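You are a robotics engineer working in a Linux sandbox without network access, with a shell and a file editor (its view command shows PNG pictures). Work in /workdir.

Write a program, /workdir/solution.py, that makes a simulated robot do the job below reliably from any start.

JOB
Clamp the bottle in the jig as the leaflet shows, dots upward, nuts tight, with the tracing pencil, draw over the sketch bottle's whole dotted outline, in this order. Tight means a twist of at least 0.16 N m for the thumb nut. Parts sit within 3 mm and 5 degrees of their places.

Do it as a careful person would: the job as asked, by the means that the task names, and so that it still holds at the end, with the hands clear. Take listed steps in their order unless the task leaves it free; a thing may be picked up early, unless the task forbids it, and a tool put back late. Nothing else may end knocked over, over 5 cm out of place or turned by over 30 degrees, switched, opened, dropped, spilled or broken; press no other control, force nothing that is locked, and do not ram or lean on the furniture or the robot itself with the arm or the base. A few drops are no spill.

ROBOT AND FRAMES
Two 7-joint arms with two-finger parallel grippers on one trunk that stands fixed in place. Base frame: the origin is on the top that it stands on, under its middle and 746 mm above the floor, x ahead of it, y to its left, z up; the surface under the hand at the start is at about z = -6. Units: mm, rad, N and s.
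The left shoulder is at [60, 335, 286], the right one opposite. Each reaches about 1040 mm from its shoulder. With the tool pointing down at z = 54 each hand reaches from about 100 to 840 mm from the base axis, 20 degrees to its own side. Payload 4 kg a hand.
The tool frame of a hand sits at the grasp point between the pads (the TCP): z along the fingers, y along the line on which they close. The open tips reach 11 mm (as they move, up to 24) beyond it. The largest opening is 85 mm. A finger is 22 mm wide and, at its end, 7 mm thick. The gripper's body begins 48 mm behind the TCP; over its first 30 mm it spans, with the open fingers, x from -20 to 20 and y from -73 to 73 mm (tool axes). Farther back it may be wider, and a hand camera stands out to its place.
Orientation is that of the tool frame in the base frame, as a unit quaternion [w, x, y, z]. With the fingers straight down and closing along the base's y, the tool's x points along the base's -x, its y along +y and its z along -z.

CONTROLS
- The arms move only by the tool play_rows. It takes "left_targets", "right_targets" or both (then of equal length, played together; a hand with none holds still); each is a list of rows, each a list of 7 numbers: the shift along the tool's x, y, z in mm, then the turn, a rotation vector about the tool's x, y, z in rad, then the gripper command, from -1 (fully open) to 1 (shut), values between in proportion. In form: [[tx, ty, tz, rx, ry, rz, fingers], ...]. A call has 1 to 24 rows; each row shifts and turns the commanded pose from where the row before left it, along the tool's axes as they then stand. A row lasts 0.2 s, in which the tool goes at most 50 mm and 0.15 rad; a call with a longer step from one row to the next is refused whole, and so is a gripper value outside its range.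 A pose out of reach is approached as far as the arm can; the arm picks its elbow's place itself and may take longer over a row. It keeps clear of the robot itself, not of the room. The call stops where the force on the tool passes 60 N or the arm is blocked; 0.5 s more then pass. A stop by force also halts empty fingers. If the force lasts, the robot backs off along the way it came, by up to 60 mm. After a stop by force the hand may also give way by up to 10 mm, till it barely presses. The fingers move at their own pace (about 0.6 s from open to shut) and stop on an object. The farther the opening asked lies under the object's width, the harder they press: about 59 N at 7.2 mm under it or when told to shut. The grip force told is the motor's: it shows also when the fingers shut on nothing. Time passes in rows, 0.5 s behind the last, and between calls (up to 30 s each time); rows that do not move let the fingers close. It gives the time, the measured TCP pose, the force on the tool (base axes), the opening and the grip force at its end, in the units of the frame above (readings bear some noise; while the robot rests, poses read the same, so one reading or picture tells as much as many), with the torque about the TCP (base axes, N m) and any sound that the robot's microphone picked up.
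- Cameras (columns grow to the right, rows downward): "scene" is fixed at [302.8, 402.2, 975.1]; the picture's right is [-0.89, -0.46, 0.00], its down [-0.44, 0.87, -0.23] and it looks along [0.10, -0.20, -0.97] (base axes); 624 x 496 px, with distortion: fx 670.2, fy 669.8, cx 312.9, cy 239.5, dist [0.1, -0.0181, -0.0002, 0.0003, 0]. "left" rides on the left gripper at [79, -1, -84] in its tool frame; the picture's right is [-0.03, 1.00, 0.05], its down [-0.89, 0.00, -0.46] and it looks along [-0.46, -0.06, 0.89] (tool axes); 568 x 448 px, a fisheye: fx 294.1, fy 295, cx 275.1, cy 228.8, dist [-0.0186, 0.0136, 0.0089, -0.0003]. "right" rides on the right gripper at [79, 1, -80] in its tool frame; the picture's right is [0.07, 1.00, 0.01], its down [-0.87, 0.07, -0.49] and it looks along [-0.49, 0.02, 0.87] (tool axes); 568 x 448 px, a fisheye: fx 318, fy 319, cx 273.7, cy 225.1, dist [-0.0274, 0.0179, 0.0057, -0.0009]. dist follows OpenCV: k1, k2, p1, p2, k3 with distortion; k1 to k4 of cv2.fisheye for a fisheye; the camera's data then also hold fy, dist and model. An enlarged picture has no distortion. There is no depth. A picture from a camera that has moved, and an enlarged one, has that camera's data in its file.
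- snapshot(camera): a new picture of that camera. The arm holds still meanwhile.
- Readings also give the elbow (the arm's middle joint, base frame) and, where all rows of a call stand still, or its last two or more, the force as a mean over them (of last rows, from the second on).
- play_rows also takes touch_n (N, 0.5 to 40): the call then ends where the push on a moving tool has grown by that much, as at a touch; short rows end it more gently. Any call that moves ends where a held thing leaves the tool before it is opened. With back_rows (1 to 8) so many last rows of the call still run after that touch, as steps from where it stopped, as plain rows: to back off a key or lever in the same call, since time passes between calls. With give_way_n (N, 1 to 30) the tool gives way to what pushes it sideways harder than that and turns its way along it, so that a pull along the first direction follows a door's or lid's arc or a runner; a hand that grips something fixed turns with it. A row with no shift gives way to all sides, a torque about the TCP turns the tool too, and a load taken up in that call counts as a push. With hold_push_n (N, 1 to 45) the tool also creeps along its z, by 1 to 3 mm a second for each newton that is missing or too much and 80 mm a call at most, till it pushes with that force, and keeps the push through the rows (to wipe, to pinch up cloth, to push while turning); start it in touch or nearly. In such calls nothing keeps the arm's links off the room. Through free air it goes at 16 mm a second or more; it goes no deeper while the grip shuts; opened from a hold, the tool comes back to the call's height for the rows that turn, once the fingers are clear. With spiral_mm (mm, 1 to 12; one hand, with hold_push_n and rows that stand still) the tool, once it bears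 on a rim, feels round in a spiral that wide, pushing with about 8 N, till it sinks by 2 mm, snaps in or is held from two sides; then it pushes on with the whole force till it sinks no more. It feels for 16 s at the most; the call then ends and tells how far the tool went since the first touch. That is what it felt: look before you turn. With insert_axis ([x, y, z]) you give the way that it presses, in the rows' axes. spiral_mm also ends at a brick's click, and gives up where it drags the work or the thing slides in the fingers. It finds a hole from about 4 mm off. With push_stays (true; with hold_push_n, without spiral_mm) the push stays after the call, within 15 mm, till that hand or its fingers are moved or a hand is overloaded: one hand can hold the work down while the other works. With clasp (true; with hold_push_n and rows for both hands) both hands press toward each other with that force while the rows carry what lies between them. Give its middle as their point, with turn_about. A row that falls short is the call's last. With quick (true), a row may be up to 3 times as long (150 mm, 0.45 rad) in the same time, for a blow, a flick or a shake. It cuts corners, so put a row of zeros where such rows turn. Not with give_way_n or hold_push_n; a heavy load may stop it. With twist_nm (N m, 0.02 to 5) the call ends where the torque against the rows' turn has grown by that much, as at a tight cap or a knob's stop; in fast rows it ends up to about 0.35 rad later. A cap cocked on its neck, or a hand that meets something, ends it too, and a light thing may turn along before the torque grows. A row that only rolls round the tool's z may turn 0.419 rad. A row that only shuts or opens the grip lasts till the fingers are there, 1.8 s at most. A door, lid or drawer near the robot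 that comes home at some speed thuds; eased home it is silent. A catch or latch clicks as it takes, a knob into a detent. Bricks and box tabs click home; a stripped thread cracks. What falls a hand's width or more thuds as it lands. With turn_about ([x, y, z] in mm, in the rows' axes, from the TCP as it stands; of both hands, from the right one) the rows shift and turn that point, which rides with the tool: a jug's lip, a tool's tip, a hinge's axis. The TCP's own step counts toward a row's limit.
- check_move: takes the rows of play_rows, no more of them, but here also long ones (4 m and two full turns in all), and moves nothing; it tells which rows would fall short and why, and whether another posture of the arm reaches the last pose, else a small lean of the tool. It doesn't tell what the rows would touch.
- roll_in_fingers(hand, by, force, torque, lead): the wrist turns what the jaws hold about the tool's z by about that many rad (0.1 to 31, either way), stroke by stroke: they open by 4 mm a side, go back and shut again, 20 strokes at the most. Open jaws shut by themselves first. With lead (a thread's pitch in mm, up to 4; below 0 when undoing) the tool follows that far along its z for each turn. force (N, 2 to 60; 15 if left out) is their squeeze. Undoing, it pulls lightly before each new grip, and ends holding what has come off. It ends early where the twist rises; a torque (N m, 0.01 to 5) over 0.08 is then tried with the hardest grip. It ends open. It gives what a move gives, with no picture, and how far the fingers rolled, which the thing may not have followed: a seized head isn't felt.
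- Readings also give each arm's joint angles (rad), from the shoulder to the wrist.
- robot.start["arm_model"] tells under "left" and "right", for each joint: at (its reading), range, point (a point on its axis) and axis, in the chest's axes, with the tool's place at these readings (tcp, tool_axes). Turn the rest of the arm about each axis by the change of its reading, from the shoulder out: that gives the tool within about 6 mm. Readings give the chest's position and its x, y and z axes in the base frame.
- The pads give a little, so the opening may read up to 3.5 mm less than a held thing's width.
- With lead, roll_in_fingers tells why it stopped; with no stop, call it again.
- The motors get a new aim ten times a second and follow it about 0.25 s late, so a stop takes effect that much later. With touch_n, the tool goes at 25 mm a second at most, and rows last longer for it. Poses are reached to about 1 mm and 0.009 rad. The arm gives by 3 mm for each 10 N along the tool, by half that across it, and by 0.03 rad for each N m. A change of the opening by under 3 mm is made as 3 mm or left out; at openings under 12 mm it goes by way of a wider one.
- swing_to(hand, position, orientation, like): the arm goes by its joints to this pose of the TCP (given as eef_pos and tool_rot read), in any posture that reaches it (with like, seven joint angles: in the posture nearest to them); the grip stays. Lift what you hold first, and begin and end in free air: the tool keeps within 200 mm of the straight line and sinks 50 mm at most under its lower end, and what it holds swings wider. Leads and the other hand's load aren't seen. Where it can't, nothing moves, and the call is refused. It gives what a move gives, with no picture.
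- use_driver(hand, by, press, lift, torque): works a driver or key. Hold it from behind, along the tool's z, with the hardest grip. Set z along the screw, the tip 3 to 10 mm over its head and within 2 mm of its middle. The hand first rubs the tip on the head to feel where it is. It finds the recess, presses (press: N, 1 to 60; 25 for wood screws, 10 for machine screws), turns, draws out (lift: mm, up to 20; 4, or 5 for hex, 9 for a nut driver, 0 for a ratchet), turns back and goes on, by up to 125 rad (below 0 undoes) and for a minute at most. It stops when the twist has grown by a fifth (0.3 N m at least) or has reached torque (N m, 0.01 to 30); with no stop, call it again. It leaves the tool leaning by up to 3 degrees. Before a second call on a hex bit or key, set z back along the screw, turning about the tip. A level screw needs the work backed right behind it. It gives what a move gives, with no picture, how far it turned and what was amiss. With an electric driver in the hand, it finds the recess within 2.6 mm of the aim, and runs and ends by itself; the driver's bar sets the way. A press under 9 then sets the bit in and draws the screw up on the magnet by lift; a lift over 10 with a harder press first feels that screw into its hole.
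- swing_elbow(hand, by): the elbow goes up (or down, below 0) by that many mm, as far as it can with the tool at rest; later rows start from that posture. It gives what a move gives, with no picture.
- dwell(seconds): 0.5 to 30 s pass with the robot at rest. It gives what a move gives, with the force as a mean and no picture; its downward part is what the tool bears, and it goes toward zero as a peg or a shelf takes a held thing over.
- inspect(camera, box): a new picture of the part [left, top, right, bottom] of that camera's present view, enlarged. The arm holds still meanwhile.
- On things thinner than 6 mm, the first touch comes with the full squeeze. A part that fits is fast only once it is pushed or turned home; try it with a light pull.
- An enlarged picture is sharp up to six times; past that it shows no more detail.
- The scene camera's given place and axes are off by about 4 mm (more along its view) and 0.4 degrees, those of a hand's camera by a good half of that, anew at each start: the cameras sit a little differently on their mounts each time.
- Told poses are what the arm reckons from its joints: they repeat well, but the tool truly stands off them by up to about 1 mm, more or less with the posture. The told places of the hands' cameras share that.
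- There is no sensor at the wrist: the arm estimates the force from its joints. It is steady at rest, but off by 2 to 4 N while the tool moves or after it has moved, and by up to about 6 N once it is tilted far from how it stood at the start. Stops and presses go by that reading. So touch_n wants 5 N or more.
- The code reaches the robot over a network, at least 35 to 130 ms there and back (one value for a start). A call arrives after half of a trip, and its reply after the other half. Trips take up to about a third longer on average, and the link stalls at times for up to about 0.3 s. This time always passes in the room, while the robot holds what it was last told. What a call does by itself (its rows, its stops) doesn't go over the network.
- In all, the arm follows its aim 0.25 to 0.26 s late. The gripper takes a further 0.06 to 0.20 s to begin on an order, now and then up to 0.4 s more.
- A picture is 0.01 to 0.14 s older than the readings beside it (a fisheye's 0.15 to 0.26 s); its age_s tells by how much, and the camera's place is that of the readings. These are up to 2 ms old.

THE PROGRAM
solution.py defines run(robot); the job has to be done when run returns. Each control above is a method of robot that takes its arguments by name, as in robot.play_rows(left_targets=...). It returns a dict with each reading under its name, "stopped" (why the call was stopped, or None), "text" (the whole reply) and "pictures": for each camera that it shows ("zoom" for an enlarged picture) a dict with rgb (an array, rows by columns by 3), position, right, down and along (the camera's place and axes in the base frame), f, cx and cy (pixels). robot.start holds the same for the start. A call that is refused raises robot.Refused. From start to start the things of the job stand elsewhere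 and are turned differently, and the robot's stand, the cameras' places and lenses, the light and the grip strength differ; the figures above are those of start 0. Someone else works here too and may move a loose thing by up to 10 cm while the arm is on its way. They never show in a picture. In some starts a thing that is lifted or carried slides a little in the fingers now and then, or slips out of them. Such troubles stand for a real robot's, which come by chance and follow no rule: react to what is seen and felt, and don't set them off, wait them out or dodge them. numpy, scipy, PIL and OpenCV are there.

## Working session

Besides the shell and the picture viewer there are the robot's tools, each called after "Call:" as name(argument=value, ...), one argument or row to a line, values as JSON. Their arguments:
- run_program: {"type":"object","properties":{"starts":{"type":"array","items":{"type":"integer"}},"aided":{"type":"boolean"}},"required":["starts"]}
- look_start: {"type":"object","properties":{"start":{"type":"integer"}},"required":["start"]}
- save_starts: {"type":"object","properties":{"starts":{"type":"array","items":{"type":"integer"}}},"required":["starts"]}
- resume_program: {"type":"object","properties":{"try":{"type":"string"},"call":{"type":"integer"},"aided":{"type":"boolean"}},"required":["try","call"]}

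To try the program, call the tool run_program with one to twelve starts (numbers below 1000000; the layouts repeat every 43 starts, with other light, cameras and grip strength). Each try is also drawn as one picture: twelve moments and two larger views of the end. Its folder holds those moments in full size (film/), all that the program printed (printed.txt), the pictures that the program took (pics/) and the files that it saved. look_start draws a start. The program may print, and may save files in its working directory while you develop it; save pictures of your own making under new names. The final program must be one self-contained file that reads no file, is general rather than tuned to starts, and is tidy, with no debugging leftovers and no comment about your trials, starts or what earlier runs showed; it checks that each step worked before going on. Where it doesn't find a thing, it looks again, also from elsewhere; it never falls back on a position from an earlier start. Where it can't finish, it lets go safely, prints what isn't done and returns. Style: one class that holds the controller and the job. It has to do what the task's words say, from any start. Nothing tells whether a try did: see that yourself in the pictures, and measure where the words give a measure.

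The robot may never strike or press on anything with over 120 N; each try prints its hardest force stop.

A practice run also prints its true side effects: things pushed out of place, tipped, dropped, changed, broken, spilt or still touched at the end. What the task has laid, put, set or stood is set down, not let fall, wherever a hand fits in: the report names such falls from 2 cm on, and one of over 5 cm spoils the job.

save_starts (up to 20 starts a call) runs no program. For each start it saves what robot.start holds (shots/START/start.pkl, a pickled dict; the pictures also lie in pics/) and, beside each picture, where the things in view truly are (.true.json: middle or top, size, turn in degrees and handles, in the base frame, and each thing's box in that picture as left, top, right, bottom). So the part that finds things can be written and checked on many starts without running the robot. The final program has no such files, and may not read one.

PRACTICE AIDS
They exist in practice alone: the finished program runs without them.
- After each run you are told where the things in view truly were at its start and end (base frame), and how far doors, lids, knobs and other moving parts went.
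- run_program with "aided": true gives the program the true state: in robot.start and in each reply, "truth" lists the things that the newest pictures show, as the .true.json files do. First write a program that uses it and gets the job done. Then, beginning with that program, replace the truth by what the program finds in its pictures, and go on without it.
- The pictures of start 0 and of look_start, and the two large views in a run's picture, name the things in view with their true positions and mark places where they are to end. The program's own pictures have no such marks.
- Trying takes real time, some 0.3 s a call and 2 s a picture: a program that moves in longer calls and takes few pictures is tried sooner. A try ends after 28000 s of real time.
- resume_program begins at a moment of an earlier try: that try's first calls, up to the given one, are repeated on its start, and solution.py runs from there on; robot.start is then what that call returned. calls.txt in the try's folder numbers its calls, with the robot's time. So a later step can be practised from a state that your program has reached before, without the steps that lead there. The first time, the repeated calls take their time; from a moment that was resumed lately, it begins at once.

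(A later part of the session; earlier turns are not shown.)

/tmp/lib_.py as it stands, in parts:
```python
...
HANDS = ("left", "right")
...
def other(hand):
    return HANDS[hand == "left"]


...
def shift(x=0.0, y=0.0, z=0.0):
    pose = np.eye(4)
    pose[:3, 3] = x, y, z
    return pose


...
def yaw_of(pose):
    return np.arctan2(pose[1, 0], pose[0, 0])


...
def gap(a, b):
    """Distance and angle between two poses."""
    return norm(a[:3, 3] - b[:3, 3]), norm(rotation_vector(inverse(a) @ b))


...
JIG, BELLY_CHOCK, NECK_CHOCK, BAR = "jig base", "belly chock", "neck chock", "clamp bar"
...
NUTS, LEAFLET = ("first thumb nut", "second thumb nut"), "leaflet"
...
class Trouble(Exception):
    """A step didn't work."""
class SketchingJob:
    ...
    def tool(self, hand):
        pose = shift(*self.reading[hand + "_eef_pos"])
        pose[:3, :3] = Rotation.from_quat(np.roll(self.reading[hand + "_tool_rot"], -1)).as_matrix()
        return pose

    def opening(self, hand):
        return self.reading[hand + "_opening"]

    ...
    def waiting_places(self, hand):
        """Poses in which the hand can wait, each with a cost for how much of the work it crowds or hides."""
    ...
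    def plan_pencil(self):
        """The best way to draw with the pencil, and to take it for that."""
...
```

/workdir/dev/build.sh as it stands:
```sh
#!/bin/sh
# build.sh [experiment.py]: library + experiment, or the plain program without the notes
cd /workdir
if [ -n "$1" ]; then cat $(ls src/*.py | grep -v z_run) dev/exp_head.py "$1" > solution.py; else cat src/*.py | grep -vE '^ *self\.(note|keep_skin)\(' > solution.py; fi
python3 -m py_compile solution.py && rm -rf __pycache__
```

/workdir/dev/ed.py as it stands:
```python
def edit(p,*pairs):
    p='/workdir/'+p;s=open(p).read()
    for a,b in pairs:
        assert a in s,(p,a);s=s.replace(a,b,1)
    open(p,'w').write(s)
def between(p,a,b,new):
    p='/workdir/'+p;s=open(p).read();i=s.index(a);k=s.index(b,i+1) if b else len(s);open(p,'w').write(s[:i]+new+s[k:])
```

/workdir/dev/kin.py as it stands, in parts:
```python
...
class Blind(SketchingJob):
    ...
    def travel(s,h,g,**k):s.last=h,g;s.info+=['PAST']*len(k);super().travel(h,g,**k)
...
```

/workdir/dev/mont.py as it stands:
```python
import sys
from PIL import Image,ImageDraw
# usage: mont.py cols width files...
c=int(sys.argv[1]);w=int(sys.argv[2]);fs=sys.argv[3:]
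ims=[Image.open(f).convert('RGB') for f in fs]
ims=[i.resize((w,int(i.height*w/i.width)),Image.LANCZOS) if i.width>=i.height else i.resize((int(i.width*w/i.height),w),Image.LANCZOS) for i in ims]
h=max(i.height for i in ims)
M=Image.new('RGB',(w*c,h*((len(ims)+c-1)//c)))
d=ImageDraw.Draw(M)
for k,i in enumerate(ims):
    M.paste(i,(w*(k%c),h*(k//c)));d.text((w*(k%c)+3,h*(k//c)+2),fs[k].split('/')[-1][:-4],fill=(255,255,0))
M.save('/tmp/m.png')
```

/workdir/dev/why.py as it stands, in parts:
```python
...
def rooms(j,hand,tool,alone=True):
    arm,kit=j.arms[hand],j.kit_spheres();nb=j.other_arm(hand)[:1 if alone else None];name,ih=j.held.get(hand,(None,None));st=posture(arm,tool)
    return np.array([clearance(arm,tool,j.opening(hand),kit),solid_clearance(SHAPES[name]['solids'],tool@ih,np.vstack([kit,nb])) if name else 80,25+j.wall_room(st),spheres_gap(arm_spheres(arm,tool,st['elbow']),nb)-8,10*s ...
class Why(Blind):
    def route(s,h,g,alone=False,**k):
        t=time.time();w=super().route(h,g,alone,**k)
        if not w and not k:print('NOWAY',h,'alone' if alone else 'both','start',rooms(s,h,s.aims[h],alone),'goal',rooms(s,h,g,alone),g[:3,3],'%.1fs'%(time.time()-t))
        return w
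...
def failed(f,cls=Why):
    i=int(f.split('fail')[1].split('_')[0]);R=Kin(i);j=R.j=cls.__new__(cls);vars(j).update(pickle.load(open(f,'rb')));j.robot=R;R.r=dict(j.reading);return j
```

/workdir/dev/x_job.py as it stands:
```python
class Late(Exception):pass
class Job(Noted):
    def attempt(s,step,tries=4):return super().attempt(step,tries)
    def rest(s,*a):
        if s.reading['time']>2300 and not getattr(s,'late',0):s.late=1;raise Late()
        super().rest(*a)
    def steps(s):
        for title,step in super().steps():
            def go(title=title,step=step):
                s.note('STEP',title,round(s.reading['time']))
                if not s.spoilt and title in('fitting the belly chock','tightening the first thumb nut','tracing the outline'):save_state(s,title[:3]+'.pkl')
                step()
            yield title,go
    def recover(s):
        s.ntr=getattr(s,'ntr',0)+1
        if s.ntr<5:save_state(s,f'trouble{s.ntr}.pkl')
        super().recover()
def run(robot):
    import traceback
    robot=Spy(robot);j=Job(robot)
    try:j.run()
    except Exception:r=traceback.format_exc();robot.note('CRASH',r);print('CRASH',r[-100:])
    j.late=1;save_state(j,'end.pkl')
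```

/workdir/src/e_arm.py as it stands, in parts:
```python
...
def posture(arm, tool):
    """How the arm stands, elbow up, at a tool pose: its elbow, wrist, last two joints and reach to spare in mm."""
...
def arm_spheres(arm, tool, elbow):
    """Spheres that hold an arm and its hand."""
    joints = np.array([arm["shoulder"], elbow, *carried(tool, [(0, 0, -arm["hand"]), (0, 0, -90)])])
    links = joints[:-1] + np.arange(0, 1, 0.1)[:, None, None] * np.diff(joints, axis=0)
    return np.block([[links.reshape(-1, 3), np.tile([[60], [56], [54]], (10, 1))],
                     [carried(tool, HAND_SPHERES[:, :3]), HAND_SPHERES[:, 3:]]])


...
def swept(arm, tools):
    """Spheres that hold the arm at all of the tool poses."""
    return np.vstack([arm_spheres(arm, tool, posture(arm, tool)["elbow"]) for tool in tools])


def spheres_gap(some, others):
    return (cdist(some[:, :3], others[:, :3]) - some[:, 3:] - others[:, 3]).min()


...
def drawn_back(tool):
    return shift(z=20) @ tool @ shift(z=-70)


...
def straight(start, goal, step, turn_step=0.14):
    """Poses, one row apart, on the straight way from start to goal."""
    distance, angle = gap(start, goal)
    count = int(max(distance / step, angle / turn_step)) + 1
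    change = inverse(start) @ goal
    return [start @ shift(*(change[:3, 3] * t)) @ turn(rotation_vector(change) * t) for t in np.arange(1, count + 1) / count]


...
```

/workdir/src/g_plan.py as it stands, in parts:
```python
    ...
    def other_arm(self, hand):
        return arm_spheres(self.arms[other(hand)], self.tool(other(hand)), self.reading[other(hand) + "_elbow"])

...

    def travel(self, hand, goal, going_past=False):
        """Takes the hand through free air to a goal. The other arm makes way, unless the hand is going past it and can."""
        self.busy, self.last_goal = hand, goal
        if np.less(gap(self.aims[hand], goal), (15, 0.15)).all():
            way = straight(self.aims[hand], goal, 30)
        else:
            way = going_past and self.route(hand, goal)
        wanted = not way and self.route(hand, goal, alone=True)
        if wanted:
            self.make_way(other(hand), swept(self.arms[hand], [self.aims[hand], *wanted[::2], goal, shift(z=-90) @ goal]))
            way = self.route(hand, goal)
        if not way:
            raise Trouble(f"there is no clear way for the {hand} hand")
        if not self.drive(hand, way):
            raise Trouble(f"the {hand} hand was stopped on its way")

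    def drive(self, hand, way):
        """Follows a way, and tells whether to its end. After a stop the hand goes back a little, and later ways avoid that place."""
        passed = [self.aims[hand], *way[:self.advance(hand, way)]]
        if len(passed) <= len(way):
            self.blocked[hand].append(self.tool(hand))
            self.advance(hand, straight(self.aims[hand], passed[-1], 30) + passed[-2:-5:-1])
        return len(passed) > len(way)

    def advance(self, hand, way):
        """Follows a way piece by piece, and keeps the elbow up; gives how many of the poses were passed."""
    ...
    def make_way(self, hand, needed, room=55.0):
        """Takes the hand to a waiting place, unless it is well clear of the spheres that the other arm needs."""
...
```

```bash
cd /workdir; cat src/c_fit.py src/d0_spot.py src/d1_dots.py
```

```text
# ---------------------------------------------------------------- fitting shapes to pictures

def hidden(points, eye, bodies):
    """Which points the bodies, as (solids, pose) pairs, screen from the eye."""
    screened = np.zeros(len(points), bool)
    for solids, pose in bodies:
        back = inverse(pose)
        local, local_eye = carried(back, points), carried(back, eye)
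        for faces in solids:
            start = local @ faces[:, :3].T + faces[:, 3] + 0.15
            slope = (local_eye - local) @ faces[:, :3].T + 1e-9
            cut = -start / slope
            screened |= np.where(slope < 0, cut, 0).max(1).clip(0) < np.where(slope > 0, cut, 1).min(1)
    return screened


def outline(shape, eye):
    """Points and tangents of a shape's edges and of its silhouette from an eye in its own frame."""
    creases = shape["creases"]
    creases = creases[((eye - creases[:, :1]) * creases[:, 2:]).sum(-1).prod(1) < 0]
    points, tangents = [shape["edges"][:, :3], creases[:, 0]], [shape["edges"][:, 3:], creases[:, 1]]
    for frame, height, radius, slope in shape["rounds"]:
        e = carried(inverse(frame), eye)
        cosine = (radius + slope * (e[2] - height)) / (np.hypot(e[0], e[1]) + 1e-9)
        ok = np.abs(cosine) < 0.98
        for side in (-1, 1):
            angle = np.arctan2(e[1], e[0]) + side * np.arccos(cosine[ok])
            out = np.outer(np.cos(angle), X) + np.outer(np.sin(angle), Y)
            points.append(carried(frame, out * radius[ok, None] + np.outer(height[ok], Z)))
            tangents.append(unit(out * slope[ok, None] + Z) @ frame[:3, :3].T)
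    return np.vstack(points), np.vstack(tangents)


def edge_profiles(shape, pose, views, frame, reach, others, steps=15):
    """Contrast across the visible edges of a shape, sampled to reach mm on either side of them.

    Gives, for each edge point, the contrasts, the spacing of the samples in mm, and how far the edge
    moves for each part of a twist in frame.
    """
    found = [(np.zeros((0, 2 * steps + 1)), np.zeros(0), np.zeros((0, 6)))]
    for view in views:
        eye = view["pose"][:3, 3]
        points, tangents = outline(shape, carried(inverse(pose), eye))
        points, tangents = carried(pose, points), tangents @ pose[:3, :3].T
        across = np.cross(tangents, unit(points - eye))
        ok = in_picture(view, project(view, points), 5) & (norm(across) > 0.2)
        ok[ok] = ~hidden(points[ok], eye, [(shape["solids"], pose), *view["screens"], *others])
        if not ok.any():
            continue
        points, tangents, across = points[ok], tangents[ok], unit(across[ok])
        pixels = project(view, points)
        along = unit(project(view, points + 0.1 * tangents) - pixels)
        per_mm = (project(view, points + 0.1 * across) - pixels) * 10
        per_mm -= along * (per_mm * along).sum(1, keepdims=True)
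        scale = np.median(norm(per_mm))
        spacing = max(reach / steps, 0.3 / scale)
        blur = max(1.0, 0.8 * spacing * scale)
        line = pixels[:, None] + per_mm[:, None] * (np.arange(-steps, steps + 1) * spacing)[:, None]
        image = tones(view, blur)
        over, beside = blur * unit(per_mm)[:, None], 1.5 * blur * along[:, None]
        ahead = [sample(image, line + over + k * beside) for k in (-1, 0, 1)]
        behind = [sample(image, line - over + k * beside) for k in (-1, 0, 1)]
        contrast = norm(sum(ahead) - sum(behind)) / 3
        askew = norm(ahead[2] + behind[2] - ahead[0] - behind[0]) / 3
        lever = np.cross(points - frame[:3, 3], across)
        found.append(((contrast - askew).clip(0), np.full(len(points), spacing),
                      np.hstack([across @ frame[:3, :3], lever @ frame[:3, :3]])))
    return [np.concatenate(part) for part in zip(*found)]


def search_pose(shape, pose, views, frame, spans, others=()):
    """The pose with the strongest edges among all twists in frame that stay within spans."""
    spans = np.asarray(spans, float)
    reach = norm(spans[:3]) + 0.5 * norm(spans[3:]) * shape["radius"]
    contrast, spacing, motion = edge_profiles(shape, pose, views, frame, reach, others, steps=24)
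    if len(contrast) < 12:
        return pose
    some = slice(None, None, 1 + len(contrast) // 350)
    merit = np.pad(contrast / (contrast + 0.06), ((0, 0), (1, 1)))[some]
    counts = (25, 25, 25, 11, 11, 11) if np.count_nonzero(spans[:3]) < 3 else (17, 17, 17, 5, 5, 5)
    ranges = [np.linspace(-s, s, n) if s else [0.0] for s, n in zip(spans, counts)]
    twists = np.stack(np.meshgrid(*ranges), -1).reshape(-1, 6)
    cells = (twists @ (motion / spacing[:, None])[some].T + 25.5).astype(int).clip(0, 50)
    return nudged(pose, frame, twists[merit[np.arange(len(merit)), cells].sum(1).argmax()])


def nearest_edges(contrast, spacing):
    """For each profile the offset in mm of its best peak near the middle, and that peak's contrast."""
    steps = contrast.shape[1] // 2
    left, middle, right = contrast[:, :-2], contrast[:, 1:-1], contrast[:, 2:]
    offsets = np.arange(1 - steps, steps)
    merit = np.where((middle >= left) & (middle > right), middle / (middle + 0.08), 0)
    best = np.arange(len(contrast)), (merit * np.exp(-2 * (offsets / steps) ** 2)).argmax(1)
    bend = np.minimum(left[best] + right[best] - 2 * middle[best], -1e-9)
    fraction = (0.5 * (left[best] - right[best]) / bend).clip(-0.5, 0.5)
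    return (offsets[best[1]] + fraction) * spacing, np.where(merit[best] > 0, middle[best], 0)


def refine_pose(shape, pose, views, frame, slack, others=(), reaches=(2.0, 1.2, 1.0)):
    """Least-squares fit to the nearest edges; slack is how much each part of a twist in frame may give.

    Gives the pose and its support: the share of the visible edges that the pictures show, taken
    along the frame's x or y, whichever is less.
    """
    stiffness = 1 / np.maximum(slack, 1e-7) ** 2
    total, support = np.zeros(6), 0.0
    for reach in reaches:
        contrast, spacing, motion = edge_profiles(shape, pose, views, frame, reach, others)
        if len(contrast) < 12:
            return pose, 0.0
        offset, strength = nearest_edges(contrast, spacing)
        noise = np.maximum(3 * spacing, shape["vague"])
        twist = np.zeros(6)
        for width in (3, 2, 1, 1):
            miss = (offset - motion @ twist) / (width * noise)
            weight = strength ** 2 / (strength ** 2 + 0.04 ** 2) / (1 + miss ** 2) ** 2 / (2 * noise) ** 2
            normal = (motion.T * weight) @ motion + np.diag(stiffness)
            twist = np.linalg.solve(normal, motion.T @ (weight * offset) - stiffness * total)
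        pose, total = nudged(pose, frame, twist), total + twist
        met = (np.abs(offset - motion @ twist) < 1.7 * noise) & (strength > 0.035)
        support = min(np.average(met, weights=motion[:, axis] ** 2 + 1e-6) for axis in (0, 1))
    return pose, float(support)


def fit_near(name, pose, view, others, span, tilt=0.0):
    """Fits a thing at rest within span mm of a pose; gives the pose and its support.

    One picture tells little about how far away a small round thing is, so that keeps its height.
    """
    shape, standing = SHAPES[name], abs(pose[2, 2]) > 0.999 and name in ROUND
    depth, spin = (0, 0) if standing else (min(2, shape["radius"] / 20), 4 / shape["radius"])
    frame, reaches = level(pose @ shift(*middle_of(shape))), (2.0, 1.2, 1.0)
    if np.abs(pose[2, :3]).max() < 0.999:
        tilt, reaches = 0.15, (5.0, 4.0, 3.0, *reaches)
    seen = search_pose(shape, pose, [view], frame, [span, span, 0, 0, 0, spin], others)
    frame = seen @ inverse(pose) @ frame
    seen = search_pose(shape, seen, [view], frame, [2, 2, 1.5 * depth, 0, 0, spin / 6], others)
    return refine_pose(shape, seen, [view], frame, [3, 3, depth + 40 * tilt, tilt, tilt, spin], others, reaches)


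# ---------------------------------------------------------------- spotting things on the table
# Pictures are laid onto level planes at several heights. A pattern is a set of points, each of which
# counts one channel of the plane at its height; it is slid over a square of the table.

def in_sight(view, points):
    """Which points lie in a view, unscreened by the robot, and their pixels."""
    pixels = project(view, points)
    return in_picture(view, pixels) & (sample(view["clear"], pixels) > 0), pixels


def clear_pixels(view, spheres):
    """The part of a picture in which neither the spheres nor the camera's own hand show."""
    eye, clear = view["pose"][:3, 3], cv2.erode((view["rgb"].max(-1) > 0).astype(np.uint8), np.ones((5, 5)))
    corners = unit(grid(*[(-1, 0, 1)] * 3))
    for sphere in spheres[unit(spheres[:, :3] - eye) @ view["pose"][:3, 2] > 0.1 + spheres[:, 3] / norm(spheres[:, :3] - eye)]:
        cv2.fillConvexPoly(clear, cv2.convexHull(project(view, sphere[:3] + sphere[3] * corners).astype(np.int32)), 0)
    return clear


def slide(patterns, channels, middle, reach, step, count):
    """The best few places of the patterns within reach of a middle, as scores and poses.

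    A pattern is a pose, its points there and their channels' numbers; channels gives these for a plane's points.
    """
    size = 2 * int(reach / step) + 1
    border = int(max(np.abs(points[:, :2]).max() for _, points, _ in patterns) / step) + 2
    line = step * np.arange(-border - size // 2, border + size // 2 + 1)
    plane = np.stack(np.meshgrid(line, line, 0, indexing="ij"), -1)[:, :, 0] + middle
    layer = lru_cache(maxsize=None)(lambda height: channels(plane + height * step * Z))
    best, winner = np.full((size, size), -np.inf, np.float32), np.zeros((size, size), int)
    for index, (_, points, numbers) in enumerate(patterns):
        cells = (points / step).round().astype(int) + [border, border, 0]
        score = np.zeros((size, size), np.float32)
        for (x, y, height), number in zip(cells.tolist(), numbers):
            score += layer(height)[number, x:x + size, y:y + size]
        score /= len(cells)
        winner[score > best] = index
        best = np.maximum(best, score)
    peaks = np.argwhere(best == ndimage.maximum_filter(best, 13))
    peaks = peaks[np.argsort(-best[tuple(peaks.T)])[:count]]
    return [(float(best[x, y]), shift(*plane[x + border, y + border]) @ patterns[winner[x, y]][0]) for x, y in peaks]


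def leaflet_patterns():
    """Points on a leaflet of each size and turn: dark ones on its drawings and before its foot, and blank ones."""
    columns, gaps = np.array([-0.36, -0.123, 0.114, 0.351]), (-0.48, -0.243, -0.005, 0.233, 0.475)
    across = [u + offset for u in columns for offset in (-0.05, 0, 0.05)]
    dark = [(u, s) for u in across for s in (0.63, 0.17 if u < 0 else 0.235, -0.035)]
    dark += [(side * u, s) for side in (-1, 1) for u in (0.54, 0.58) for s in (0.01, 0.05, 0.1)]
    blank = [(u, s) for u in gaps for s in (0.2, 0.35, 0.66, 0.78)] + [(u, s) for u in columns for s in (0.52, 0.8)]
    blank += [(u, 0.04) for u in np.linspace(-0.45, 0.45, 8)]
    points = np.array([(u, 0.32 * s, 0.632 * s) if s > 0 else (u, s, 0) for u, s in dark + blank])
    return [(turn(yaw * Z), carried(turn(yaw * Z), width * points), [0] * len(dark) + [1] * len(blank))
            for width in (400, 423, 446) for yaw in np.arange(120) * np.pi / 60]


def spot_leaflet(views, table):
    """The score and pose of what looks most like the leaflet in the views."""
    def channels(points):
        total, weight = 0, 1e-6
        for view in views:
            seen, pixels = in_sight(view, points)
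            blue = sample(tones(view, 2.0), pixels)[..., 2]
            darkness = ((ndimage.maximum_filter(blue * seen, 11) - blue) / 0.4).clip(0, 1)
            total, weight = total + seen * (2 * darkness - 1), weight + seen
        return np.float32([total / weight, -total / weight])

    return slide(leaflet_patterns(), channels, (150, 0, table), 750, 8.0, 1)[0]


def edge_channels(view, points):
    """How clear an edge a view shows at the points of a plane, in each of eight directions."""
    seen, pixels = in_sight(view, points)
    image = sample(tones(view, 0.5 * np.median(norm(np.diff(pixels[::8], axis=1)))), pixels)
    dx, dy = [cv2.Sobel(image, -1, *order, scale=0.25) for order in ((0, 1), (1, 0))]
    xx, xy, yy = [cv2.transform(a * b, np.ones((1, 3))) for a, b in ((dx, dx), (dx, dy), (dy, dy))]
    across = [np.sqrt(np.abs(s * s * xx - 2 * s * c * xy + c * c * yy)) for c, s in circle(0 * Z, 1, 16)[:8, :2].tolist()]
    contrast = (np.array(across) - np.roll(across, 4, 0)).clip(0) * cv2.erode(seen.astype(np.uint8), None)
    clarity = contrast ** 2 / (contrast ** 2 + 0.07 ** 2)
    return np.array([0.4 * part + 0.6 * cv2.dilate(part, None) - 0.7 * cv2.blur(part, (15, 15)) for part in clarity])


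def edge_patterns(shape, stance, alike, eye, step):
    """The edges that a shape in a stance shows to an eye, at each turn about the upright."""
    patterns = []
    turns = int(2 * np.pi / alike * norm(carried(stance, shape["skin"])[:, :2]).max() / (2.5 * step)) + 1
    for yaw in np.arange(turns) * 2 * np.pi / alike / turns:
        pose = turn(yaw * Z) @ stance
        points, tangents = outline(shape, carried(inverse(pose), eye))
        some = np.linspace(0, len(points) - 1, 140).astype(int)
        points, tangents = carried(pose, points[some]), tangents[some] @ pose[:3, :3].T
        rays = (eye - points) / (eye - points)[:, 2:]
        flat = tangents - rays * tangents[:, 2:]
        shown = ~hidden(points, eye, [(shape["solids"], pose)]) & (norm(flat) > 0.3)
        numbers = (np.arctan2(flat[:, 1], flat[:, 0]) * 8 / np.pi).round().astype(int) % 8
        points += rays * ((points[:, 2:] / (6 * step)).round() * 6 * step - points[:, 2:])
        patterns.append((pose, points[shown], numbers[shown]))
    return patterns


def has_tint(name, pose, view, slack):
    """Whether a view shows a thing's colour, give or take some slack, where it would be at a pose."""
    def colour(points):
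        seen, pixels = in_sight(view, points[None])
        seen &= ~hidden(points, view["pose"][:3, 3], view["screens"])
        return np.log(np.median(sample(view["rgb"], pixels)[seen | ~seen.any()], 0) + 5.0)

    around = np.vstack([circle(pose[:3, 3], SHAPES[name]["radius"] + more, 40)[:, :3] for more in (20, 70, 120)])
    own = colour(carried(pose, core(name)))
    tint, (low, high) = np.append(-np.diff(own), own.max() - colour(around).max()), np.transpose(TINTS[name])
    return ((tint > low - slack) & (tint < high + slack)).all()


def spot(name, upset, view, middle, reach, slack=0.0):
    """Poses, the likeliest first, at which a view shows something like a thing within reach of a middle."""
    shape, eye = SHAPES[name], view["pose"][:3, 3]
    step = 3.0 if shape["radius"] > 80 else 2.2 if upset == 2 and name not in NUTS else 1.5
    tiles = int(reach / (0.25 * (eye[2] - middle[2]))) + 1
    found = []
    for centre in middle + grid(*[reach * ((2 * np.arange(tiles) + 1) / tiles - 1)] * 2, [0]):
        if in_sight(view, centre + reach / tiles * grid(*[np.linspace(-1, 1, 5)] * 2, [0])[None])[0].any():
            for stance, alike in stances(name, upset):
                patterns = edge_patterns(shape, stance, alike, eye - centre, step)
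                found += slide(patterns, partial(edge_channels, view), centre, reach / tiles + step, step, 4)
    found.sort(key=lambda option: -option[0])
    return (pose for score, pose in found if score > 0.3 and has_tint(name, pose, view, slack))


# ---------------------------------------------------------------- the dotted outline

BELLY_RADIUS, SKIN_STEP = 26.0, 0.15
PENCIL_PUSH, SIDE_GIVE, END_GIVE = 2.6, 0.7, 0.37
SKIN_GRID = np.stack(np.meshgrid(np.arange(-25, 72, SKIN_STEP), np.arange(-32, 32, SKIN_STEP)), -1)


def bottle_radius(x):
    return np.interp(x, *np.transpose(BOTTLE_BODY[:-2]))


def on_bottle(spots):
    """Points in the bottle's frame for spots on its unrolled skin: mm along it, and mm round it from its top."""
    along, angle = spots[..., 0], spots[..., 1] / BELLY_RADIUS
    return np.stack([along, bottle_radius(along) * np.sin(angle), bottle_radius(along) * np.cos(angle)], -1)


def unrolled(view, pose):
    """The bottle's upper side, unrolled over SKIN_GRID: its colours as shares of its own white."""
    image = sample(view["rgb"].astype(np.float32), project(view, carried(pose, on_bottle(SKIN_GRID))))
    image = cv2.GaussianBlur(image, (0, 0), 0.2 / SKIN_STEP) + 10
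    return image / (cv2.medianBlur((image - 10).astype(np.uint8), int(3 / SKIN_STEP) * 2 + 1) + 10.0)


def blue_dots(skin):
    """The spots of the blue dots on an unrolled skin."""
    blue = cv2.GaussianBlur((skin[..., 2] - skin[..., 0]) * (skin[..., 0] < 0.8), (0, 0), 0.4 / SKIN_STEP)
    peaks = (blue == ndimage.maximum_filter(blue, int(2.4 / SKIN_STEP))) & (blue > max(0.06, 0.25 * blue.max()))
    return SKIN_GRID[peaks]


def closed_loop(spots):
    """The largest chain of spots, in the order of the shortest way round it."""
    apart = norm(spots[:, None] - spots)
    labels = connected_components(apart < 7)[1]
    order, rest = [], list(np.flatnonzero(labels == np.bincount(labels).argmax()))
    while rest:
        order.append(rest.pop(apart[order[-1], rest].argmin() if order else 0))
    for _, (i, k) in itertools.product(range(5), itertools.combinations(range(len(order)), 2)):
        a, b, c, d = order[i - 1], order[i], order[k - 1], order[k]
        if apart[a, c] + apart[b, d] < apart[a, b] + apart[c, d] - 1e-6:
            order[i:k] = order[i:k][::-1]
    return spots[order]


def lead_tip(view, pencil):
    """The pixel of a held pencil's tip, found by the bare wood of its point before the white bottle; or None."""
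    per_mm, (behind, tip) = view["f"] / gap(view["pose"], pencil)[0], project(view, carried(pencil, [5 * Z, 0 * Z]))
    half, across = int(8 * per_mm), unit(tip - behind)[::-1] * [1, -1]

    def cone(low, high, more):
        rings = np.vstack([circle(height * Z, 0.3 + 0.23 * height + more, 16)[:, :3] for height in (low, high)])
        corners = cv2.convexHull((project(view, carried(pencil, rings)) - tip + half).round().astype(np.int32))
        return cv2.fillConvexPoly(np.zeros((2 * half + 1,) * 2, np.float32), corners, 1)

    def aside(image, middle):
        return (np.moveaxis(np.indices(image.shape)[::-1], 0, -1) - middle) @ across / per_mm

    image = tones(view, 0.12 * per_mm)
    redness = image[..., 0] - image[..., 2]
    redness = (redness - np.median(redness[image[..., 2] > np.median(image[..., 2])])).clip(0, 0.3)
    around = cone(0, 6, 2) * (1 - cone(2.5, 16, 0.1))
    wood, *sides = [cv2.filter2D(redness, -1, part / (part.sum() + 1e-6))
                    for part in (cone(3, 8, 0), around * (aside(around, half) < 0), around * (aside(around, half) > 0))]
    _, score, _, pixel = cv2.minMaxLoc((wood - np.maximum(*sides)) * (np.abs(aside(wood, tip)) < 2))
    return np.array(pixel, float) if score > 0.12 else None


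def evenly(loop, spacing):
    """Spots at about that spacing round a closed loop."""
    loop = np.vstack([loop, loop[:1]])
    lengths = np.append(0, np.cumsum(norm(np.diff(loop, axis=0))))
    at = np.linspace(0, lengths[-1], int(lengths[-1] / spacing) + 1, endpoint=False)
    return np.column_stack([np.interp(at, lengths, part) for part in loop.T])


def downhill_strokes(loop, longest=90):
    """The indices, rising or falling, of short strokes that cover a loop, each of which runs down the bottle's side."""
    depth = ndimage.gaussian_filter1d(np.abs(loop[:, 1]), 8, mode="wrap")
    senses = np.where(np.roll(depth, -1) > depth, 1, -1)
    turns = np.flatnonzero(senses != np.roll(senses, 1))
    return [part for first, last in zip(turns, [*turns[1:], turns[0] + len(loop)])
            for part in np.array_split(np.arange(first, last + 1)[::senses[first]], (last - first) // longest + 1)]


def follow_dots(view, pose, dots):
    """The bottle's pose, close to the given one, that puts its known dots where a view shows them; or None."""
    per_mm, slack = view["f"] / gap(view["pose"], pose)[0], np.array([3, 3, 2, 0.05, 0.01, 0.03])

    def places(spots, twist):
        return project(view, carried(nudged(pose, pose, twist * slack), on_bottle(spots))) / per_mm

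    twist = np.zeros(6)
    seen = places(blue_dots(unrolled(view, pose)), twist)
    shifts = seen[:, None] - places(dots, twist)
    pairs = np.argwhere(norm(shifts) < 12)
    agree = cdist(*[shifts[tuple(pairs.T)]] * 2) < 0.9
    if agree.sum(1).max(initial=0) < 12:
        return None
    which, known = pairs[agree[agree.sum(1).argmax()]].T
    for _ in range(3):
        twist = least_squares(lambda t: np.append((places(dots[known], t) - seen[which]) / 0.2, t), twist).x
        which, known = np.nonzero(cdist(seen, places(dots, twist)) < 0.9)
    return nudged(pose, pose, twist * slack)


def outward_at(spot):
    return unit(on_bottle(spot) * [0, 1, 1])


def skin_height(points):
    """How far points in the bottle's frame lie above its skin."""
    return norm(points[..., 1:]) - bottle_radius(points[..., 0])


def spot_under(point):
    return np.array([point[0], BELLY_RADIUS * np.arctan2(point[1], point[2])])
```

```bash
cut -c1-200 /tmp/kin0.txt
```

```text
0/0 sim 717 cpu 23 r23/9/B r23/9/B r13 true 99 worst 7 
1/0 sim 821 cpu 30 r19/9/B r21/9/B r-1 true 15 worst -3 
2/0 sim 938 cpu 53 l-2/5/P PAST r18/9/B r-24 true 8 worst -10 
3/0 sim 770 cpu 25 l19/9/B l23/9/B l10 true 25 worst -1 
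4/0 sim 807 cpu 32 l23/9/B l23/9/B r1 true 9 worst -7 relay first thumb nut -inf shift jig base 212
5/0 sim 826 cpu 35 l23/9/B l2/9/B l-14 true (7, 'tight', 'grip_nut', '[ 20 -70 -69]', '[-62 -21 -86]') worst -16 relay clamp bar -7 relay clamp bar 6
6/0 sim 883 cpu 99 l14/9/B l14/9/B l14 PAST true 18 worst -2 
7/0 sim 795 cpu 27 r17/9/B l17/9/B r-50 PRESS true 99 worst 0 
8/0 sim 784 cpu 60 r23/9/B l23/9/B r-17 true 13 worst -5 
9/0 sim 789 cpu 27 r17/9/B r23/9/B r14 true 99 worst 1 
10/0 sim 793 cpu 54 r23/9/B r21/9/B r-42 PRESS true 99 worst 3 
11/0 sim 776 cpu 37 r17/9/B r5/5/B r-43 PRESS true 10 worst -9 
12/0 sim 852 cpu 30 r-15/3/B r23/9/B r5 true 30 worst -6 
13/0 sim 872 cpu 31 l27/9/B l24/9/B l0 true (5, 'traci', 'trace_outline', '[-20 -10 -16]', '[-62 -21 -86]') worst -12 relay clamp bar 3 relay clamp bar 30
14/0 sim 786 cpu 27 r28/9/B r23/9/B l14 true 99 worst 3 
15/0 sim 941 cpu 67 r-17/5/P r-23/5/P r-3 PAST true 20 worst -4 shift jig base 127 [tightsecond thumb nut: urn the second thumb nut]
16/0 sim 794 cpu 31 l23/9/B l28/9/B l7 true 99 worst 4 
17/0 sim 794 cpu 33 l16/9/B r17/9/B r-1 true 18 worst -7 relay clamp bar 16 relay clamp bar 30
18/0 sim 827 cpu 33 l23/9/B l28/9/B l14 true 99 worst 3 
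19/0 sim 818 cpu 47 r20/9/B r17/9/B r-7 true 17 worst -10 
20/0 sim 943 cpu 98 l22/9/B PAST r19/5/B l11 PAST true 99 worst 1 
21/0 sim 881 cpu 81 r23/9/B r17/9/B l-1 PAST true 8 worst -12 
22/0 sim 722 cpu 40 r7/9/B r28/9/B r15 true 99 worst 1 
23/0 sim 869 cpu 32 l13/9/B l23/9/B l-6 true 99 worst 1 
24/0 sim 760 cpu 37 l23/9/B l23/9/B l13 true 99 worst 5 
25/0 sim 795 cpu 66 l16/9/B r23/9/B r-15 true (5, 'traci', 'trace_outline', '[-20  10 -16]', '[-62  21 -86]') worst -18 
26/0 sim 781 cpu 29 l17/9/B l23/9/B l-0 true 17 worst -4 
27/0 sim 747 cpu 49 l23/9/B l8/5/B r1 true 9 worst -7 
28/0 sim 741 cpu 23 r12/5/B r23/9/B r13 true 99 worst 4 
29/0 sim 830 cpu 51 r10/5/B r21/9/B PAST l-46 PRESS true 11 worst -5 REACH(findifinding the kit roll) [tracicing the outline: r way for the right hand]*2
30/0 sim 905 cpu 110 l0/5/P r6/9/B PAST r1 true 14 worst -7 
31/0 sim 975 cpu 142 r-11/5/B PAST r-6/5/P PAST l8 true 12 worst -6 shift jig base 136 [tightsecond thumb nut: urn the second thumb nut]
32/0 sim 799 cpu 31 l20/9/B r23/9/B r-0 true 10 worst (-21, 'tightening t', 'arm', 'one>attempt>screw>move') 
33/0 sim 749 cpu 62 l23/9/B l23/9/B r1 true 9 worst -7 
34/0 sim 734 cpu 24 l21/9/B l23/9/B l8 true 11 worst -3 
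35/0 sim 790 cpu 46 r23/9/B r26/9/B r4 true 13 worst -2 
36/0 sim 815 cpu 39 l27/9/B r-5/5/P r1 true 9 worst -8 
37/0 sim 726 cpu 26 r23/9/B r23/9/B r14 true 99 worst 3 
38/0 sim 764 cpu 43 r14/5/B r24/9/B r-24 true 10 worst -13 
39/0 sim 850 cpu 30 r4/9/B r24/9/B r6 true 99 worst 4 
40/0 sim 986 cpu 107 r18/9/B l17/9/B r-52 PAST PRESS true 12 worst (-3, 'fitting the ', 'trunk', 'mount>bring_over>feel>move') 
41/0 sim 943 cpu 117 r23/9/B l23/9/B r-22 PAST true 14 worst -8 
42/0 sim 805 cpu 28 l19/9/B l23/9/B l4 true 25 worst -6 
```

```bash
cd /workdir/dev; export OMP_NUM_THREADS=1; cat > /tmp/w29.py <<'E'
import sys;sys.path.insert(0,'/workdir/dev')
from why import *
j=failed('/tmp/fail29_0.pkl');j.spoilt=[]
for n in (JIG,LEAFLET):print(n,j.poses[n][:3,3],np.degrees(yaw_of(j.poses[n])))
h,g=j.last;print(h,g[:3,3],g[:3,2],posture(j.arms[h],g)['wrist'])
for k in HANDS:print(k,j.aims[k][:3,3],j.reading[k+'_elbow'],j.opening(k))
print(bool(j.route(h,g,alone=True)),bool(j.route(h,g)))
p=j.plan_pencil();print(p['merit'],len(p['holds']))
for m,H,w in p['holds'][:14]:
    g=drawn_back(j.poses[JIG]@H);j.reading[h+'_opening']=w and w+12;print(round(m),w,H[:3,3],g[:3,3],g[:3,2],rooms(j,h,g,False),bool(j.route(h,g,alone=True,effort=60)))
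E
python3 /tmp/w29.py
```

```text
jig base [335.   8.  -6.] 96.00000000000001
leaflet [484.55 180.77  -6.  ] 7.0
right [263.49  35.16 208.9 ] [ 0. -0. -1.] [263.49  35.16 518.6 ]
left [270.59  55.56 174.05] [ 60.21 179.98 678.94] 0.0
right [378.6  -52.8  182.66] [ 184.38 -221.44  673.17] 36.0
NOWAY right both start [  42.   80.  324.   53. 2266. 1227.] goal [  42.   80.  223.  -54. 2349. 1006.] [263.49  35.16 208.9 ] 0.0s
True False
-46.83368890117276 3
-60 0 [-28.    11.38 103.99] [279.15 -26.02 169.21] [ 0.68  0.07 -0.73] [ 34.  80. 282. -68. 590. 414.] True
-60 0 [-28.    11.38 103.99] [279.15 -26.02 169.21] [ 0.68  0.07 -0.73] [  34.   80.  282.  -91.  590. 1069.] True
-73 0 [-28.     8.46 106.71] [282.06 -25.72 171.93] [ 0.68  0.07 -0.73] [  34.   80.  282.  -52.  604. 1191.] True
```

```bash
cd /workdir/dev; export OMP_NUM_THREADS=1; python3 - <<'E'
import sys;sys.path.insert(0,'/workdir/dev')
from ed import *
between('src/g_plan.py','    def travel(self','    def drive(','''    def travel(self, hand, goal, going_past=False):
        """Takes the hand through free air to a goal. The other arm makes way, unless the hand is going past it and can."""
        self.busy, self.last_goal = hand, goal
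        if np.less(gap(self.aims[hand], goal), (15, 0.15)).all():
            way = straight(self.aims[hand], goal, 30)
        else:
            way = going_past and self.route(hand, goal) or self.clear_way(hand, goal)
        if not way:
            raise Trouble(f"there is no clear way for the {hand} hand")
        if not self.drive(hand, way):
            raise Trouble(f"the {hand} hand was stopped on its way")

    def clear_way(self, hand, goal):
        """Has the other arm make way, and gives a way to the goal, or None. A hand that hems that arm in first lets it out."""
        wanted = self.route(hand, goal, alone=True)
        for hemmed_in in (False, True) if wanted else ():
            if hemmed_in:
                self.make_way(hand, self.other_arm(hand), 200)
            self.make_way(other(hand), swept(self.arms[hand], [self.aims[hand], *wanted[::2], goal, shift(z=-90) @ goal]))
            way = self.route(hand, goal)
            if way:
                return way
        return None

''')
edit('dev/x_job.py',('2300','3000'))
E
./build.sh dev/x_job.py; python3 kin.py 0 29 31 | cut -c1-200;  (nohup python3 kin.py 101 > /tmp/kin101.txt 2>&1; nohup python3 kin.py 1 > /tmp/kin1.txt 2>&1) > /dev/null 2>&1 &
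```

```text
29/0 sim 901 cpu 75 r10/5/B r21/9/B PAST l-46 PRESS true 11 worst -6 REACH(findifinding the kit roll) [tracicing the outline: r way for the right hand]*2
31/0 sim 975 cpu 153 r-11/5/B PAST r-6/5/P PAST l8 true 12 worst -6 shift jig base 136 [tightsecond thumb nut: urn the second thumb nut]
```

```bash
cd /workdir/dev; export OMP_NUM_THREADS=1; cat > /tmp/w29.py <<'E'
import sys;sys.path.insert(0,'/workdir/dev')
from why import *
class V(Why):
    def drive(s,h,w):print('drive',h,s.aims[h][:3,3],w[-1][:3,3],len(w));return super().drive(h,w)
    def make_way(s,h,n,room=55):
        print('make_way',h,round(spheres_gap(arm_spheres(s.arms[h],s.tool(h),s.reading[h+'_elbow']),n)),room);super().make_way(h,n,room)
        print('  after',round(spheres_gap(arm_spheres(s.arms[h],s.tool(h),s.reading[h+'_elbow']),n)))
j=failed('/tmp/fail29_0.pkl',V);j.spoilt=[]
h,g=j.last;print(h,g[:3,3],g[:3,2],posture(j.arms[h],g)['wrist'])
for k in HANDS:print(k,j.aims[k][:3,3],j.aims[k][:3,2],j.reading[k+'_elbow'],j.opening(k),rooms(j,k,j.aims[k],False))
try:j.travel(h,g)
except Trouble as e:print(e)
for c,p in sorted(j.waiting_places('left'),key=lambda o:o[0])[:40:3]:print(round(c,2),p[:3,3],bool(j.route('left',p,effort=20)),bool(j.route('left',p,effort=100)))
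E
python3 /tmp/w29.py;python3 mont.py 2 620 ../shots/29/pics/000_scene.png
```

```text
right [609.   -37.   163.35] [ 0. -0. -1.] [609.   -37.   473.05]
left [612.44  96.72 374.  ] [-0. -0. -1.] [340.17 211.85 576.47] 0.0 [  42.   80.   67.  490.  154. 1519.]
right [ 282.76 -559.19  243.99] [-0.  0. -1.] [  90.59 -361.28  704.51] 37.0 [  42.   80.  605.  490. 1739. 1517.]
make_way left 8 55
drive left [612.44  96.72 374.  ] [373.29   7.6  244.  ] 10
  after 24
drive right [ 282.76 -559.19  243.99] [609.   -37.   163.35] 22
0.44 [-382.67  -74.87  374.  ] False False
1.03 [222.83 -89.01 244.  ] True True
1.21 [373.29   7.6  244.  ] True True
1.38 [554.97  -8.38 374.  ] False False
```

```bash
cd /workdir/dev; export OMP_NUM_THREADS=1; pkill -f "kin.py"; sleep 1; pkill -f "kin.py"; python3 - <<'E'
import sys;sys.path.insert(0,'/workdir/dev')
from ed import *
between('src/g_plan.py','    def clear_way(self','    def drive(','''    def clear_way(self, hand, goal):
        """Has the other arm make way, and gives a way to the goal, or None. A hand that hems that arm in first lets it out."""
        for _ in range(2):
            wanted = self.route(hand, goal, alone=True)
            if not wanted:
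                break
            self.make_way(other(hand), swept(self.arms[hand], [self.aims[hand], *wanted[::2], goal, shift(z=-90) @ goal]))
            way = self.route(hand, goal)
            if way:
                return way
            self.make_way(hand, self.other_arm(hand), 200)
        return None

''')
E
./build.sh dev/x_job.py; python3 kin.py 0 29 28 | cut -c1-200; pgrep -f kin.py;  (nohup python3 kin.py 101 > /tmp/kin101.txt 2>&1; nohup python3 kin.py 1 > /tmp/kin1.txt 2>&1) > /dev/null 2>&1 &
```

```text
29/0 sim 898 cpu 59 r10/5/B r21/9/B PAST r-47 PAST PRESS true 11 worst -4 REACH(findifinding the kit roll)
28/0 sim 741 cpu 23 r12/5/B r23/9/B r13 true 99 worst 4 
```

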